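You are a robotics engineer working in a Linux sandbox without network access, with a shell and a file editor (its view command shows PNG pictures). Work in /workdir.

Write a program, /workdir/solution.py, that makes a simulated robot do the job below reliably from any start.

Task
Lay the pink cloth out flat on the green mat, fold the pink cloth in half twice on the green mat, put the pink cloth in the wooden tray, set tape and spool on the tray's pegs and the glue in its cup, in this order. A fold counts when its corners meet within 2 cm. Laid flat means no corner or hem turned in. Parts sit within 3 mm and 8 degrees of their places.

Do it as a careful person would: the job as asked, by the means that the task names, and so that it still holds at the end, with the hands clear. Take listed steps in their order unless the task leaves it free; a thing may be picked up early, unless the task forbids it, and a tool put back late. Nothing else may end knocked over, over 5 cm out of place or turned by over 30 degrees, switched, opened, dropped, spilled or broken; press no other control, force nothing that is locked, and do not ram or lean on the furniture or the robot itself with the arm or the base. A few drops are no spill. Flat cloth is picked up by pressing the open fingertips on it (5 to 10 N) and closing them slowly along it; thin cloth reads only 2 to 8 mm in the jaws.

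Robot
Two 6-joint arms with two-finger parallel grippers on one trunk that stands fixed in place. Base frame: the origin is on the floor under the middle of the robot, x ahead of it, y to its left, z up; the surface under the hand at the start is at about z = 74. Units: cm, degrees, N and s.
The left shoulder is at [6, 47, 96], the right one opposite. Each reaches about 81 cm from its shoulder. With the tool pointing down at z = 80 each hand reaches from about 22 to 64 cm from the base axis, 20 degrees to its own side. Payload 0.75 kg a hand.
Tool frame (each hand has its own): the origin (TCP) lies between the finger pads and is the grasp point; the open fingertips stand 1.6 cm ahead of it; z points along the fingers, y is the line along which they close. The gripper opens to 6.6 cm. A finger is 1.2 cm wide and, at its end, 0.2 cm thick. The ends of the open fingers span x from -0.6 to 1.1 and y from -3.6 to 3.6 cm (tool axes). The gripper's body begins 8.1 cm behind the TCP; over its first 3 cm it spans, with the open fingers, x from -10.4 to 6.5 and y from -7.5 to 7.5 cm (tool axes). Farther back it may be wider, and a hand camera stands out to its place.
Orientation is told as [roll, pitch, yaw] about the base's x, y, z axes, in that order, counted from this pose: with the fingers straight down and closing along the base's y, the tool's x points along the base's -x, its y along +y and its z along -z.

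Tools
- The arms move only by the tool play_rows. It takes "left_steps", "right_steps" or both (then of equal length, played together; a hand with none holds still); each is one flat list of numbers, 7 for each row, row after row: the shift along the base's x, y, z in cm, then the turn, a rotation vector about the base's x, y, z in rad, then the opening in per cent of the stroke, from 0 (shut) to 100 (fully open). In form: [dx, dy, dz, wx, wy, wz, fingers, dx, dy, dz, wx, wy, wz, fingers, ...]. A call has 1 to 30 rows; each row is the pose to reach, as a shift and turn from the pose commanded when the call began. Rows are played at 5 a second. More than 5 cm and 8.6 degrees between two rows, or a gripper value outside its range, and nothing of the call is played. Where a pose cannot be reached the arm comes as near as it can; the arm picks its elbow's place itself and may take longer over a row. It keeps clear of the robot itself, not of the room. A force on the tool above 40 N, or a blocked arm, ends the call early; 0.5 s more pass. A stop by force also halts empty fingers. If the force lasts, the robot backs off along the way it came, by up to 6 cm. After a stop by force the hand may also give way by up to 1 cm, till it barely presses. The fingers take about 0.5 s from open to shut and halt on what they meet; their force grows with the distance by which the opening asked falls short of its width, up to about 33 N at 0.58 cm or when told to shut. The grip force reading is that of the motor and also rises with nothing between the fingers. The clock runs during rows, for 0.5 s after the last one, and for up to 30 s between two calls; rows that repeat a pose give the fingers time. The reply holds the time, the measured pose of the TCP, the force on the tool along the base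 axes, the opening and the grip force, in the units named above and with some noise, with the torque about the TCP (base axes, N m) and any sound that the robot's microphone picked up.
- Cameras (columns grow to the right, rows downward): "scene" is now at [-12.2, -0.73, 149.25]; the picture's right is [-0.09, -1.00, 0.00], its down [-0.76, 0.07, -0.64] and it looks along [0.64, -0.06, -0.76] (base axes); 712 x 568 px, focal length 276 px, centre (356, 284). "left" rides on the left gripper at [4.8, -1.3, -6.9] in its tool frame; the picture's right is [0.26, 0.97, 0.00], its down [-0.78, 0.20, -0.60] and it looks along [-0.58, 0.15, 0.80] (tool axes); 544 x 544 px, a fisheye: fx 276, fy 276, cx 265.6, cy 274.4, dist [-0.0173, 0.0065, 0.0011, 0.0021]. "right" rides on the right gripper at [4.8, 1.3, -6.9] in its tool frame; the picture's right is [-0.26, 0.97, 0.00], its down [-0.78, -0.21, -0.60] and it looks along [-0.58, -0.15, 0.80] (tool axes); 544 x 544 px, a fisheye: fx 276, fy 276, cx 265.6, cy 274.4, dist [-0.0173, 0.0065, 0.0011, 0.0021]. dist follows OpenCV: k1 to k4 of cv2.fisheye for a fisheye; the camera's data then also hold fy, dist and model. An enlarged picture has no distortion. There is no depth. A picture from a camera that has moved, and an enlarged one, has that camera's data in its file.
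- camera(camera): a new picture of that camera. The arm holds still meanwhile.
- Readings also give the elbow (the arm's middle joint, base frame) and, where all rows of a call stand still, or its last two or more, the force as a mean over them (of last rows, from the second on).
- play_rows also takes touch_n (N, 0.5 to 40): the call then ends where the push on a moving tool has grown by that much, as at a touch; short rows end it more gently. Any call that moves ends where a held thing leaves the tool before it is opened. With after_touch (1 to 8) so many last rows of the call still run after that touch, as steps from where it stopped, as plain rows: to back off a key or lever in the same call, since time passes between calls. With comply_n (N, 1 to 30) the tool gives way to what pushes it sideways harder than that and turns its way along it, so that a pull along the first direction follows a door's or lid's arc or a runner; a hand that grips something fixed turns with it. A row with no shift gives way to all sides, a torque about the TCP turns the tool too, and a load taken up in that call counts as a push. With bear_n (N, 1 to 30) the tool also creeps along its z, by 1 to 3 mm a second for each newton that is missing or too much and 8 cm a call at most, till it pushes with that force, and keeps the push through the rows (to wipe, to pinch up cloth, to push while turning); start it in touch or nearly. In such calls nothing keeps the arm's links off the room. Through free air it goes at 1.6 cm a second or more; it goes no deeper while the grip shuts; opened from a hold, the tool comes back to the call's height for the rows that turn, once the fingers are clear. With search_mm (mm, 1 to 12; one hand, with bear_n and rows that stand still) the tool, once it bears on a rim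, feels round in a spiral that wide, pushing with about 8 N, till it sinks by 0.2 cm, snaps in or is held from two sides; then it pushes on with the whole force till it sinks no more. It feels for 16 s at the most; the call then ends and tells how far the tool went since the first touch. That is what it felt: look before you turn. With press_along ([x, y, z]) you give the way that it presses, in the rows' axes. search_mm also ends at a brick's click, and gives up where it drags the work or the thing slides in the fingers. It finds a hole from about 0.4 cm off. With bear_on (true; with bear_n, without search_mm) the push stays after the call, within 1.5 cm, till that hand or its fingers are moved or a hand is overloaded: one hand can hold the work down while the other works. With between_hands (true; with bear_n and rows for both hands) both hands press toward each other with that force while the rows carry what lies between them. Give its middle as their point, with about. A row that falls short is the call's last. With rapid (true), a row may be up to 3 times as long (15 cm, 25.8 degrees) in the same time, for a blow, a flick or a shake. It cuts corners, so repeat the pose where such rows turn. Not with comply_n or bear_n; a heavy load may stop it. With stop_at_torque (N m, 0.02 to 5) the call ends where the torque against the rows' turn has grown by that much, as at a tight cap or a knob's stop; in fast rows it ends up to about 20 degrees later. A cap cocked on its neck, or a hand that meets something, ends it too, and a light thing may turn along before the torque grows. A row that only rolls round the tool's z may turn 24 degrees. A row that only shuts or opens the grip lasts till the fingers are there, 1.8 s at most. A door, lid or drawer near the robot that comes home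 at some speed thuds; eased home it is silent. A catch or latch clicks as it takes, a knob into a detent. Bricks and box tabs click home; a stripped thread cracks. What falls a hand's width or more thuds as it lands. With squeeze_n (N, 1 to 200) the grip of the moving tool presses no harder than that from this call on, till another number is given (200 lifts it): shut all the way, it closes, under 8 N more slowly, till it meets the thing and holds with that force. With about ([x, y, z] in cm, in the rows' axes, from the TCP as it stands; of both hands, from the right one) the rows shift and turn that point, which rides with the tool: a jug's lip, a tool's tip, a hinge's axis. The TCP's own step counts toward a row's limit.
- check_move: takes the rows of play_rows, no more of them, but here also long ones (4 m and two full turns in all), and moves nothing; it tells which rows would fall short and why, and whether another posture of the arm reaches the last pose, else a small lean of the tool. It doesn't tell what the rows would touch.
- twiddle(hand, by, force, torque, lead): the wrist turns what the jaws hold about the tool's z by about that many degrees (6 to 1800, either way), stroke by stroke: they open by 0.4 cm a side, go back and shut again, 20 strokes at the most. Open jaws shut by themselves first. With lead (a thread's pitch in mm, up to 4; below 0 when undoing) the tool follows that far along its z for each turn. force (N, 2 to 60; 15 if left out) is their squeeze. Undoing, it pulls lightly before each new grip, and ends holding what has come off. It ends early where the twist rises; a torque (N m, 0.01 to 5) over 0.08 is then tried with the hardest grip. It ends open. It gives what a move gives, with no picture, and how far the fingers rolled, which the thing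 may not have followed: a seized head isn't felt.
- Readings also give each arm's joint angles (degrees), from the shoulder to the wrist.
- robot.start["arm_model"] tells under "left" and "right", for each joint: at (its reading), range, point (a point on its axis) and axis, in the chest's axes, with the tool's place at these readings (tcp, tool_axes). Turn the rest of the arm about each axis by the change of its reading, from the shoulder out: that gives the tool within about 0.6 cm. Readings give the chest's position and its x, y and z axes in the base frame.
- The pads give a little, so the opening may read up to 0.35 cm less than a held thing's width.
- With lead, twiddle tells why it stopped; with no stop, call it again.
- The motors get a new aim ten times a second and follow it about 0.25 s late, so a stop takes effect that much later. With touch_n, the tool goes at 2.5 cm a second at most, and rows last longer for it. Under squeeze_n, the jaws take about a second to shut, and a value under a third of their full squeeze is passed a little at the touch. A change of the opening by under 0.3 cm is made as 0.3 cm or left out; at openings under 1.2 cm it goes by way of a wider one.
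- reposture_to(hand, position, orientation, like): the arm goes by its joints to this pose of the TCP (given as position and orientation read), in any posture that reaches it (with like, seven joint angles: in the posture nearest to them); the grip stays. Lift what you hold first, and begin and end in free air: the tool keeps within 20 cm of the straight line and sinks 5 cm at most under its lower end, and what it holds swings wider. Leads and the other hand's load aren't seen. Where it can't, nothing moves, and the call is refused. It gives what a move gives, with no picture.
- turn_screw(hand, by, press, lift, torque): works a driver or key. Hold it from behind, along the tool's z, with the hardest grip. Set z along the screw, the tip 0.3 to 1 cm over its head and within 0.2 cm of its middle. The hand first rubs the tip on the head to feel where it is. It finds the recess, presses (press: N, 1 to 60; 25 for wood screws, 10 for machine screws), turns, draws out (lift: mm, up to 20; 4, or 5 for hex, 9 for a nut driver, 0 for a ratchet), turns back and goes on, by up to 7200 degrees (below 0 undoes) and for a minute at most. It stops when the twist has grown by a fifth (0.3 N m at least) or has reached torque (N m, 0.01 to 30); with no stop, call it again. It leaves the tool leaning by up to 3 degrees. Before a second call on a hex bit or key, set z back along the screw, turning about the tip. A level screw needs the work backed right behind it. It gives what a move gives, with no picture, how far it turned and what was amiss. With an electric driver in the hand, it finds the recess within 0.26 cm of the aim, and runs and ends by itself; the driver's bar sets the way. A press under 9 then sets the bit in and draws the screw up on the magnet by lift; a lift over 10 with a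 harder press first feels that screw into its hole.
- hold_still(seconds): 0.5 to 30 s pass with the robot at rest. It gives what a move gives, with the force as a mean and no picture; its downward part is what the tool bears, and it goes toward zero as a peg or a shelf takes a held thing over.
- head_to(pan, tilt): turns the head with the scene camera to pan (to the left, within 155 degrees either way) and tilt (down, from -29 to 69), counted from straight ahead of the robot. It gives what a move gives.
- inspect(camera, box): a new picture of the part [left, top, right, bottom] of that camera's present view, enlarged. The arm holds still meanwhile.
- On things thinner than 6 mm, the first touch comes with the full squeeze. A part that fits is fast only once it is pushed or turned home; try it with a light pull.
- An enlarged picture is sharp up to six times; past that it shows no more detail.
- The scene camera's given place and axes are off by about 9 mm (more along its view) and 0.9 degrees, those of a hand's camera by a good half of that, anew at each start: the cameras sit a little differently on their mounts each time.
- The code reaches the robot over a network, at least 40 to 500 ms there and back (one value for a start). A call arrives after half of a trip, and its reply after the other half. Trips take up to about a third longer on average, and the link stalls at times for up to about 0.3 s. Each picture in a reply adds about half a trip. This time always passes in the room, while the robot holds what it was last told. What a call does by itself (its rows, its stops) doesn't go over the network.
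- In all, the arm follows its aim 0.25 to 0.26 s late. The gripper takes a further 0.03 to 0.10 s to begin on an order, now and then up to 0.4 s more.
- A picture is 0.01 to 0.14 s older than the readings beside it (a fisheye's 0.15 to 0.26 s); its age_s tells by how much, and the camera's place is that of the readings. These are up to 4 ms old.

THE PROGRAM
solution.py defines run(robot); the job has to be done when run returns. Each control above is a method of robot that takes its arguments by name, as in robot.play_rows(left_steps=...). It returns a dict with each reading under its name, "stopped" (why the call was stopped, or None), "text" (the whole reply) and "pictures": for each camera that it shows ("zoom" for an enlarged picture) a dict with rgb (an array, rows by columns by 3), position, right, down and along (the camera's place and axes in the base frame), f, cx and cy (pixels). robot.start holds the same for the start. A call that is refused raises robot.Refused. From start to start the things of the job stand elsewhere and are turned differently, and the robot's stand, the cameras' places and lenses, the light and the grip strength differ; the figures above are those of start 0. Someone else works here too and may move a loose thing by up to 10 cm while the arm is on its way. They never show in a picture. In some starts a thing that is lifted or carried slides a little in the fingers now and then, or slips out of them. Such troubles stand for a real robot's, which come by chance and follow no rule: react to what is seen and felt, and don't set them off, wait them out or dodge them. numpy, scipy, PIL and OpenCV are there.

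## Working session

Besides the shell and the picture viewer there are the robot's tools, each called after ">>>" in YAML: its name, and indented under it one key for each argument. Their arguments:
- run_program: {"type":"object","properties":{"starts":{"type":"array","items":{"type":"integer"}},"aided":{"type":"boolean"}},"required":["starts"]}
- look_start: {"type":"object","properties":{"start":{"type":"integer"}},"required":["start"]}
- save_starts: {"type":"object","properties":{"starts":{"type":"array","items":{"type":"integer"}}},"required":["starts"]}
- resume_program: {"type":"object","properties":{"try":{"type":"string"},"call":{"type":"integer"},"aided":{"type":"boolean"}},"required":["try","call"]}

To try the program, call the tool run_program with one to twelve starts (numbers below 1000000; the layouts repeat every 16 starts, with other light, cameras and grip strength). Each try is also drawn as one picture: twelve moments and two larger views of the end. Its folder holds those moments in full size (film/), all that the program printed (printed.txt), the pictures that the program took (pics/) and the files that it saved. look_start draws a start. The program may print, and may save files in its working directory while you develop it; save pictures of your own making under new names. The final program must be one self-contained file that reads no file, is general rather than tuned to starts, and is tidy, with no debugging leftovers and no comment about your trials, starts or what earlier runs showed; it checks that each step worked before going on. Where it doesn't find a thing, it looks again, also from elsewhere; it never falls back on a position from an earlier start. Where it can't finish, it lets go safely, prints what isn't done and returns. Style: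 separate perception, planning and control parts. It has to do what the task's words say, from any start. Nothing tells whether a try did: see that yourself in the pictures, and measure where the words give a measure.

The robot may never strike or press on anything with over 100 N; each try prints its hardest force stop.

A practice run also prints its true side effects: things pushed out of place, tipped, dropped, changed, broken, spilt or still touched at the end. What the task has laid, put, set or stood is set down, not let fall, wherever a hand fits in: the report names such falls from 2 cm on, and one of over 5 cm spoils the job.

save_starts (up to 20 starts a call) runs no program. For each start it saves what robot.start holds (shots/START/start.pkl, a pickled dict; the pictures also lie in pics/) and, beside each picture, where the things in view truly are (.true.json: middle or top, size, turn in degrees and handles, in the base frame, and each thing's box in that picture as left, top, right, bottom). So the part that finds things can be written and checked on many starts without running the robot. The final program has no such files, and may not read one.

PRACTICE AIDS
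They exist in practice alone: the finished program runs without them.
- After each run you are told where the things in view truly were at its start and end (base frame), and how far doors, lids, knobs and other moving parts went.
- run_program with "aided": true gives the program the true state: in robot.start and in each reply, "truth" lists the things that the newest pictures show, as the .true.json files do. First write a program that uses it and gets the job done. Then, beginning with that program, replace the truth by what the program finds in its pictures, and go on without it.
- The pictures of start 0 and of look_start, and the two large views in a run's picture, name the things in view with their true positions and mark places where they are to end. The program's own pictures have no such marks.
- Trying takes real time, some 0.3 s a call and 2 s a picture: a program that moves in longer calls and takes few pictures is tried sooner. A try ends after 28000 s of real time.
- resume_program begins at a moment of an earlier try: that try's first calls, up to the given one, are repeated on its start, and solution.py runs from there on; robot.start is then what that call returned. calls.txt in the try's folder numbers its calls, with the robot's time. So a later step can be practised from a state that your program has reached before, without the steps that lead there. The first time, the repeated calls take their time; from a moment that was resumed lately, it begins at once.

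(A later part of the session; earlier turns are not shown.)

```bash
cd /workdir; cat src/70_spread.py src/75_fold.py src/95_job.py
```

```text
# ======================================================================== the job: cloth

class ClothHands:
    """Finds the cloth, pinches it up and lets go of it."""

    def __init__(self, rig):
        self.rig = rig
        self.grips = {}

    def holding(self):
        return [side for side in SIDES if self.rig.holds(side)]

    def look(self):
        """The cloth's outline; where it is missing or cut off, the free hands leave and the view widens."""
        rig, centre = self.rig, np.array([47.0, 12.0])
        outline = find_cloth(rig.table_view(centre, (27.0, 48.0)), centre, 60.0)
        if outline is None or np.abs(outline.points - centre)[:, 1].max() > 47.0:
            rig.park(*[side for side in SIDES if side not in self.holding()])
            outline = find_cloth(rig.table_view(centre * [1, 0], (40.0, 75.0)), centre * [1, 0], 75.0)
        if outline is None:
            raise Trouble("the cloth is not in view")
        return outline

    def look_closely(self, outline, spots):
        """For each hand, the outline with the part about its spot as that hand's camera sees it."""
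        views = self.rig.look_closely(spots)
        return {side: refine_cloth(outline, view, lambda p: self.rig.clear_of_fingers(side, view, p))
                for side, view in views.items()}

    def release(self, *sides, park=True):
        if sides:
            self.rig.fingers(sides, ALONG_HEMS.width)
            if park:
                self.rig.park(*sides)

    def put_down(self):
        """Lowers whatever the hands still hold, and lets go of it."""
        rig, held = self.rig, self.holding()
        if any(rig.tips(side)[2] > MAT_Z + 5.0 for side in held):
            rig.follow({side: [rig.place(side).at_height(MAT_Z + 4.0)] for side in held}, may_stop=True)
        self.release(*SIDES)

    def lift(self, sides, height):
        """Lifts hands that have just shut on the cloth; tells whether they all hold it."""
        rig = self.rig
        rig.follow({side: [rig.place(side).moved(height * UP)] for side in sides}, speed=1.5, may_stop=True)
        return all(rig.holds(side) for side in sides)


class Pair:
    """Two grips on the cloth, which move like the ends of one bar so that the cloth is never twisted.

    The bar's way is the bearing from the right hand to the left one.
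    """

    def __init__(self, rig):
        self.rig = rig
        left, right = (rig.tips(side)[:2] for side in SIDES)
        self.middle, self.way, self.span = (left + right) / 2, bearing(left - right), norm(left - right)
        self.headings = {side: rig.aim[side].heading - self.way for side in SIDES}
        self.tilts = {side: 0.0 for side in SIDES}
        self.square = 90.0 + rig.mat.yaw

    def has_ahead(self, outline):
        """Whether the cloth lies on the bar's right, which is ahead once the bar is square."""
        return cross2(toward(self.way), outline.points.mean(0) - self.middle) < 0

    def places(self, middle, height, way=None, lean=(0.0, 0.0)):
        """The hands' places; lean is the level direction, in degrees long, in which the fingers are rolled."""
        way = self.square if way is None else way
        places = {}
        for side in SIDES:
            heading = self.headings[side] + way
            p = at(middle + SIGN[side] * toward(way) * self.span / 2, MAT_Z + height)
            places[side] = self.rig.arms[side].allowed(Place(p, heading, self.tilts[side], toward(heading + 90.0) @ lean))
        return places

    def follow(self, *steps, **options):
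        self.rig.follow({side: [step[side] for step in steps] for side in SIDES}, **options)

    def hang(self, middle, height):
        """Lifts the cloth clear of the table and turns the bar square to the mat."""
        turning = wrap(self.square - self.way)
        steps = [self.places(self.middle + u * (middle - self.middle), np.interp(u, (0, 1), (12.0, height)),
                             self.way + u * turning) for u in (0.35, 0.7, 1.0)]
        self.follow({side: self.rig.place(side).moved(7.0 * UP) for side in SIDES}, *steps, settle=1)

    def stretch(self, most):
        """Draws the hands apart until the cloth between them is taut, or this long."""
        rig = self.rig
        for side in 3 * SIDES:
            before = self.span
            if before > most - 1.0:
                break
            rig.fingers([side], *[0.0] * 10, bear_n=2.0, press_along=[0, SIGN[side], 0])
            self.span = norm(rig.tips("left") - rig.tips("right"))
            if self.span - before < 1.2:
                self.span -= 0.8
                break
        self.span = min(self.span, most)

    def lay(self, start, top, end):
        """Lowers the hanging cloth along a slope, so that it trails behind the hands."""
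        back = unit(start - end)
        self.follow(self.places(start, top), settle=4)
        self.follow(self.places(start - 2.0 * back, top - 3.5), self.places(end + 10.0 * back, 6.5),
                    self.places(end, 2.5), speed=2.5)


class Spreader(ClothHands):
    """Opens the cloth out by hanging it from corners and laying it down as a trail."""

    def __init__(self, rig):
        super().__init__(rig)
        self.misses = 0          # pinches in a row that caught nothing
        self.trails = 0          # lays from one hand since the last fresh start
        self.relays = 0          # lays from a hem since the last fresh start
        self.near_misses = 0     # lays that left the cloth nearly flat
        self.held_hem = None     # the bearing that the hem held last faces

    def run(self):
        """Works on the cloth until it lies flat on the mat; returns how it lies."""
        self.rig.park(*SIDES)
        for _ in range(45):
            try:
                held = self.holding()
                if len(held) == 1:
                    self.open_from_corner(held[0])
                elif held:
                    self.put_down()
                else:
                    sheet = Sheet(self.look(), self.rig.mat)
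                    if self.is_flat(sheet):
                        return sheet
                    self.work_on(sheet.outline)
            except Trouble as trouble:
                print("spreading:", trouble)
                if len(self.holding()) == 1:
                    self.release(OTHER[self.holding()[0]])
                else:
                    self.put_down()
        raise Trouble("the cloth does not lie flat")

    def is_flat(self, sheet):
        """Every pinch leaves a crease, so that small flaws count for less after several lays."""
        flaw, limit = sheet.flaw_as_open(), min(1.0 + 0.12 * self.near_misses, 1.5)
        self.near_misses += flaw < 2.0
        return flaw < limit and sheet.extent < MAT_HALF

    def work_on(self, outline):
        hems = share_hems(outline, self.rig.arms, self.held_hem)
        if hems and self.misses < 3 and self.relays < 4:
            self.lay_from_hem(outline, hems[self.misses // 2 % len(hems)])
        else:
            self.relays, self.trails, self.held_hem = 0, 0, None
            corners = heap_corners(outline)
            side = "left" if corners[0].xy[1] > 0 else "right"
            self.take_one_of(side, outline, corners, [ALONG_HEMS])

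    def take(self, outline, corners, style):
        """Pinches up these corners, one a hand, where the hands' cameras find them; tells whether all are held."""
        arms = self.rig.arms
        pinches = {side: plan_pinch(arms[side], corner, style) for side, corner in corners.items()}
        spots = {side: pinches[side].place._replace(p=at(c.xy + c.inward, MAT_Z)) for side, c in corners.items()}
        for side, close in self.look_closely(outline, spots).items():
            corner = close and close.corner_like(corners[side])
            if not corner:
                return False
            pinches[side] = plan_pinch(arms[side], corner, style) or pinches[side]
        self.rig.pinch(pinches)
        self.grips.update(pinches)
        return self.lift(pinches, 2.5)

    def take_one_of(self, side, outline, corners, styles):
        """Tries the corner and the style whose turn it is; after a miss the hand is taken away."""
        options = [(c, style) for c in corners for style in styles if plan_pinch(self.rig.arms[side], c, style)]
        if options:
            corner, style = options[self.misses % len(options)]
            if self.take(outline, {side: corner}, style):
                self.misses = 0
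                return True
        self.misses += 1
        self.release(side)
        return False

    def trail(self, side):
        """Hangs the cloth from one hand and lays it down behind that hand."""
        rig, sign = self.rig, SIGN[side]
        top, low = np.array([27.0, -sign * 13.0, 121.0]), np.array([62.0, sign * 20.0, MAT_Z + 3.0])
        heading = bearing(top - low) + self.grips[side].swing
        top, low = (rig.arms[side].allowed(Place(p, heading)) for p in (top, low))
        rig.go(side, rig.place(side).at_height(max(rig.tips(side)[2], 100.0)), top, settle=3)
        rig.go(side, low.moved(at(3.0 * unit((top.p - low.p)[:2]), 0.5)), low, speed=3.0)
        self.trails += 1

    def open_from_corner(self, keeper):
        """From one grip: a short trail passes its tip to the other hand, a long one leads to a whole hem."""
        rig, picker = self.rig, OTHER[keeper]
        self.trail(keeper)
        outline, grip = self.look(), rig.tips(keeper)[:2]
        tip = outline.farthest(lambda p: np.linalg.norm(p - grip, axis=1))
        if outline.depth(grip) < -12.0:
            self.release(keeper)
        elif norm(tip.xy - grip) < (CLOTH + 2.5, CLOTH - 1.0, CLOTH - 5.0)[min(self.trails, 3) - 1]:
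            self.release(keeper)
            self.take_one_of(picker, outline, [tip], [AT_TIP, ALONG_HEMS])
        else:
            outline = self.join(picker, outline, lambda o: shoulders(o, grip, SIGN[keeper]), [ACROSS_EDGE])
            self.lay_from_side(keeper, outline)

    def join(self, picker, outline, find, styles):
        """The free hand takes one of the corners that find picks; returns the outline it was taken from."""
        self.misses = 0
        while not self.take_one_of(picker, outline, find(outline), styles):
            if self.misses > 2:
                self.release(*SIDES)
                raise Trouble("the second hand found no hold")
            outline = self.look()
        return outline

    def lay_from_side(self, keeper, outline):
        """Lays the cloth from a corner and a point on a far hem, which bares the corner next to the held one."""
        rig, picker, pair = self.rig, OTHER[keeper], Pair(self.rig)
        if not pair.has_ahead(outline):
            y = 1.5 + SIGN[keeper] * (14.5 - pair.span / 2)
            pair.hang(np.array([30.0, y]), CLOTH + 3.0)
            pair.lay(np.array([26.0, y]), CLOTH + 3.0, np.array([64.0, y]))
            outline, grip, other = self.look(), rig.tips(keeper)[:2], rig.tips(picker)[:2]
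            if any(ends["left"].xy[0] + ends["right"].xy[0] < 2 * (grip[0] - 22.0) for ends in share_hems(outline, rig.arms)):
                self.held_hem = 0.0
                self.release(*SIDES)
                return
            self.release(picker, park=False)
            outline = self.join(picker, outline, lambda o: trailing_corners(o, grip, other), [AT_TIP, ALONG_HEMS])
        self.lay_flat(outline)

    def lay_from_hem(self, outline, ends):
        if self.take(outline, ends, AT_TIP):
            self.misses, self.relays = 0, self.relays + 1
            self.lay_flat(outline)
        else:
            self.misses += 1
            self.release(*SIDES)

    def lay_flat(self, outline):
        """Lays the cloth from one whole hem onto its place; the corners are let go while the hands draw outward."""
        rig, pair = self.rig, Pair(self.rig)
        ahead = 1.0 if pair.has_ahead(outline) else -1.0
        trail, middle = ahead * toward(rig.mat.yaw), spot_on_mat(rig.mat, (45.5, -2.0), CLOTH / 2)
        insets = np.array([self.grips[side].inset for side in SIDES])
        top = CLOTH - insets.min() + 2.5
        pair.headings = {side: self.grips[side].swing - ahead * (90.0 + SIGN[side] * 45.0) for side in SIDES}
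        pair.hang(middle, top + 0.5)
        pair.stretch(CLOTH - insets.sum() + 0.5)
        start = np.array([74.0, middle[1] + 3.0] if ahead > 0 else [24.0, middle[1]])
        pair.lay(start, top, middle - trail * (CLOTH / 2 - insets.mean()))
        outward = {side: at(3.0 * (SIGN[side] * toward(pair.square) - trail), 0.0) for side in SIDES}
        pair.follow({side: rig.place(side).moved(outward[side]) for side in SIDES}, speed=1.1, opening=4.0)
        rig.park(*SIDES)
        self.held_hem = bearing(-trail)


class Folder(ClothHands):
    """Folds the cloth by taking it up at both ends of the crease, so that its halves hang together."""
    HANG = CLOTH / 2 - 3.0       # from the fingertips to the hems
    HALF_WAY = 14.0              # from the first grip on the second crease to the other one

    def __init__(self, rig, patience):
        super().__init__(rig)
        self.patience = patience

    def checked(self, folds):
        sheet = Sheet(self.look(), self.rig.mat)
        if sheet.flaw_as_folded(folds) > self.patience or sheet.extent > MAT_HALF:
            raise Trouble(f"fold {folds} does not lie true")
        return sheet

    def take_edges(self, sheet, edges, inset, facing):
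        """Pinches up the middles of these edges, one a hand, with the hands facing inward (1) or outward (-1)."""
        rig = self.rig
        pinches = {side: pinch_at(rig.arms[side], sheet.edge_middle(k) + inset * sheet.inwards[k],
                                  bearing(facing * sheet.inwards[k])) for side, k in edges.items()}
        if not all(pinches.values()):
            raise Trouble("the cloth is out of reach")
        closer = self.look_closely(sheet.outline, {side: pinch.place for side, pinch in pinches.items()})
        if any(close is None or abs(close.depth(pinches[side].middle) - inset) > 1.0 for side, close in closer.items()):
            return False
        rig.pinch(pinches, exact=True)
        return self.lift(pinches, 1.5)

    def take_crease(self, sheet, edges, inset, facing):
        for _ in range(3):
            if self.take_edges(sheet, edges, inset, facing):
                return
            self.release(*edges)
            before, sheet = sheet, Sheet(self.look(), self.rig.mat)
            if np.abs(sheet.sides - before.sides).max() > 1.0:
                break
        raise Trouble("the crease could not be picked up")

    def lay(self, pair, way, end, back, drag):
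        """Hangs the cloth up, and lays it down toward end, dragging it that far so that its layers lie taut."""
        rig, lean = self.rig, 28.0 * back
        pair.follow(pair.places(pair.middle, self.HANG + 3.8, pair.way),
                    pair.places(end + (self.HANG + drag) * back, self.HANG + 2.5, way), speed=2.5, settle=3)
        pair.follow(pair.places(end + (drag + 1.5) * back, 3.8, way, lean), pair.places(end, 1.1, way, lean),
                    speed=2.0, settle=1)
        rig.fingers(SIDES, 2.5)
        pair.follow(*[{side: rig.place(side).moved(at(-2.5 * back, rise)) for side in SIDES} for rise in (2.5, 8.0)], speed=1.5)
        rig.park(*SIDES)

    def fold_once(self, sheet):
        """The crease runs from left to right and ends up on the far side."""
        mat = self.rig.mat
        self.take_crease(sheet, {"left": 0, "right": 2}, 1.6, 1.0)
        pair, ahead = Pair(self.rig), toward(mat.yaw)
        middle = spot_on_mat(mat, (40.5, -5.5), (CLOTH / 4, CLOTH / 2))
        self.lay(pair, pair.square, middle + ahead * (CLOTH / 4 - 1.5), -ahead, 6.0)
        return self.checked(1)

    def fold_again(self, strip):
        """The right hand lifts the middle of the first crease; the left one shuts on the ridge that this raises."""
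        rig = self.rig
        self.take_crease(strip, {"right": 3}, 0.9, -1.0)
        rig.go("right", rig.place("right").at_height(MAT_Z + 6.0), speed=1.5, settle=2)
        grip = rig.tips("right")[:2]
        along = unit(Sheet(self.look(), rig.mat).middles[1] - grip)
        ridge = Place(at(grip + (self.HALF_WAY - 0.5) * along, MAT_Z + 0.8), bearing(-along), 28.0)
        rig.go("left", *[ridge.moved(at(3.0 * along, rise)) for rise in (14.0, 6.0)], opening=STROKE, settle=1)
        rig.go("left", ridge, speed=1.5, settle=1)
        rig.reach("left", ridge, 0.25)
        if rig.fingers(["left"], *np.linspace(5.5, 0.0, 6), 0.0):
            rig.fingers(["left"], 0.0, 0.0)
        if len(self.holding()) < 2:
            raise Trouble("the ridge is not in both hands")
        pair = Pair(rig)
        pair.span, pair.tilts = self.HALF_WAY + 0.8, {side: rig.aim[side].tilt for side in SIDES}
        pair.follow(pair.places(pair.middle, 8.0, pair.way), speed=2.5)
        back = toward(70.0)
        middle = spot_on_mat(rig.mat, (42.5, -7.2), CLOTH / 3)
        self.lay(pair, 160.0, middle - back * (CLOTH / 4 - 1.5), back, 10.0)
        return self.checked(2)


class Stower(ClothHands):
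    """Scoops up the folded cloth by its crease and draws it into the tray, with the right hand."""
    SIDE = "right"
    ROLL = 30.0

    def run(self, packet, patience):
        rig = self.rig
        for _ in range(4):
            tray = rig.find_tray()
            try:
                if self.scoop(packet):
                    self.draw_into(tray)
            except Trouble as trouble:
                print("stowing:", trouble)
            self.put_down()
            tray = rig.find_tray()
            outline = find_cloth(rig.table_view(tray.origin, 22.0), tray.origin, 22.0, TRAY_Z + 0.4)
            if outline is not None and Sheet(outline, tray).extent < TRAY_HALF - 0.5:
                if Sheet(outline, tray).flaw_as_folded(2) < patience + 0.3:
                    return
            packet = Sheet(self.look(), rig.mat)
            if np.abs(tray.to_local(packet.outline.points)).max(1).min() < TRAY_HALF + 4.0:
                self.fetch(packet.outline, tray)
                break
            if packet.flaw_as_folded(2) > patience:
                break
        raise Trouble("the cloth does not lie folded in the tray")

    def scoop(self, packet):
        rig, side = self.rig, self.SIDE
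        point, inward = packet.edge_middle(2), packet.inwards[2]
        place = scoop_place(rig.arms[side], point, inward, self.ROLL, 3.5)
        close = self.look_closely(packet.outline, {side: Place(at(point, MAT_Z), place.heading)})[side]
        if close is None or abs(close.depth(point)) > 1.0:
            return False
        rig.go(side, place.moved(6.0 * UP), place, opening=3.5, settle=2)
        rig.reach(side, place, 0.3, tries=1)
        rig.press({side: 4.2 * inward}, 2.0)
        if rig.fingers([side], 2.0, 1.0, 0.0, 0.0):
            rig.fingers([side], 0.0, 0.0)
        return self.lift([side], 2.0)

    def draw_into(self, tray):
        """The cloth trails on the table and over the rim, so that its layers stay together."""
        rig, side = self.rig, self.SIDE

        def place(x, y, z):
            return Place(at(tray.to_base([x, y]), z), tray.yaw, 0.0, self.ROLL)

        high = MAT_Z + 7.0
        rig.go(side, rig.place(side).at_height(high), place(1.0, 25.0, high), speed=2.0)
        tray = fit_tray(rig.table_view(tray.to_base([-16.0, 0.0]), 20.0), tray) or rig.find_tray(park=False)
        rig.go(side, place(1.0, 13.0, high), speed=2.0)
        low = place(1.0, -7.25, TRAY_Z + 1.3)
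        rig.go(side, place(1.0, -0.25, TRAY_Z + 4.8), low, speed=1.5, settle=1)
        rig.fingers([side], 2.0)
        rig.go(side, place(1.0, -9.25, TRAY_Z + 2.8), place(1.0, -10.75, TRAY_Z + 6.3), place(1.0, -10.75, TRAY_Z + 13.0),
               speed=1.0)

    def fetch(self, outline, tray):
        """Takes a cloth that lies badly in or by the tray back to the mat."""
        rig, side = self.rig, self.SIDE
        spots = np.mgrid[-7.0:7.1:1.0, -7.0:30.1:1.0].reshape(2, -1).T
        spots = tray.to_base(spots[np.abs(spots[:, 1] - TRAY_HALF) > 5.0])
        spot = max(spots, key=outline.depth)
        pinch = pinch_at(rig.arms[side], spot, tray.yaw)
        if pinch is None or outline.depth(spot) < 0.0:
            return
        rig.go(side, pinch.place.moved(10.0 * UP))
        rig.pinch({side: pinch._replace(place=pinch.place.moved(0.6 * UP))})
        if self.lift([side], 28.0):
            over_mat = Place(at(rig.mat.origin, MAT_Z + 28.0), tray.yaw)
            rig.go(side, over_mat, over_mat.moved([0.0, -10.0, -24.0]), may_stop=True)
        self.put_down()


# ======================================================================== the whole job

def fold_and_stow(rig, todo):
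    """Takes the cloth through its steps; where one fails, the cloth is spread out afresh."""
    steps = list(todo)
    for patience in (1.0, 1.1, 1.3, 1.6, 2.0):
        todo[:] = steps
        sheet = Spreader(rig).run()
        todo.pop(0)
        folder = Folder(rig, patience)
        try:
            packet = folder.fold_again(folder.fold_once(sheet))
            todo.pop(0)
            Stower(rig).run(packet, patience)
            todo.pop(0)
            return
        except Trouble as trouble:
            print("starting over with the cloth:", trouble)
            folder.put_down()
    raise Trouble("the cloth keeps failing")


def run(robot):
    rig = Rig(robot)
    todo = ["lay the cloth out flat", "fold it twice", "put it in the tray", "set tape, spool and glue"]
    try:
        rig.calibrate()
        fold_and_stow(rig, todo)
        Setter(rig).run()
    except (Trouble, robot.Refused) as trouble:
        print(f"gave up ({trouble}); not done: {', '.join(todo)}")
        rig.let_go_safely()
```

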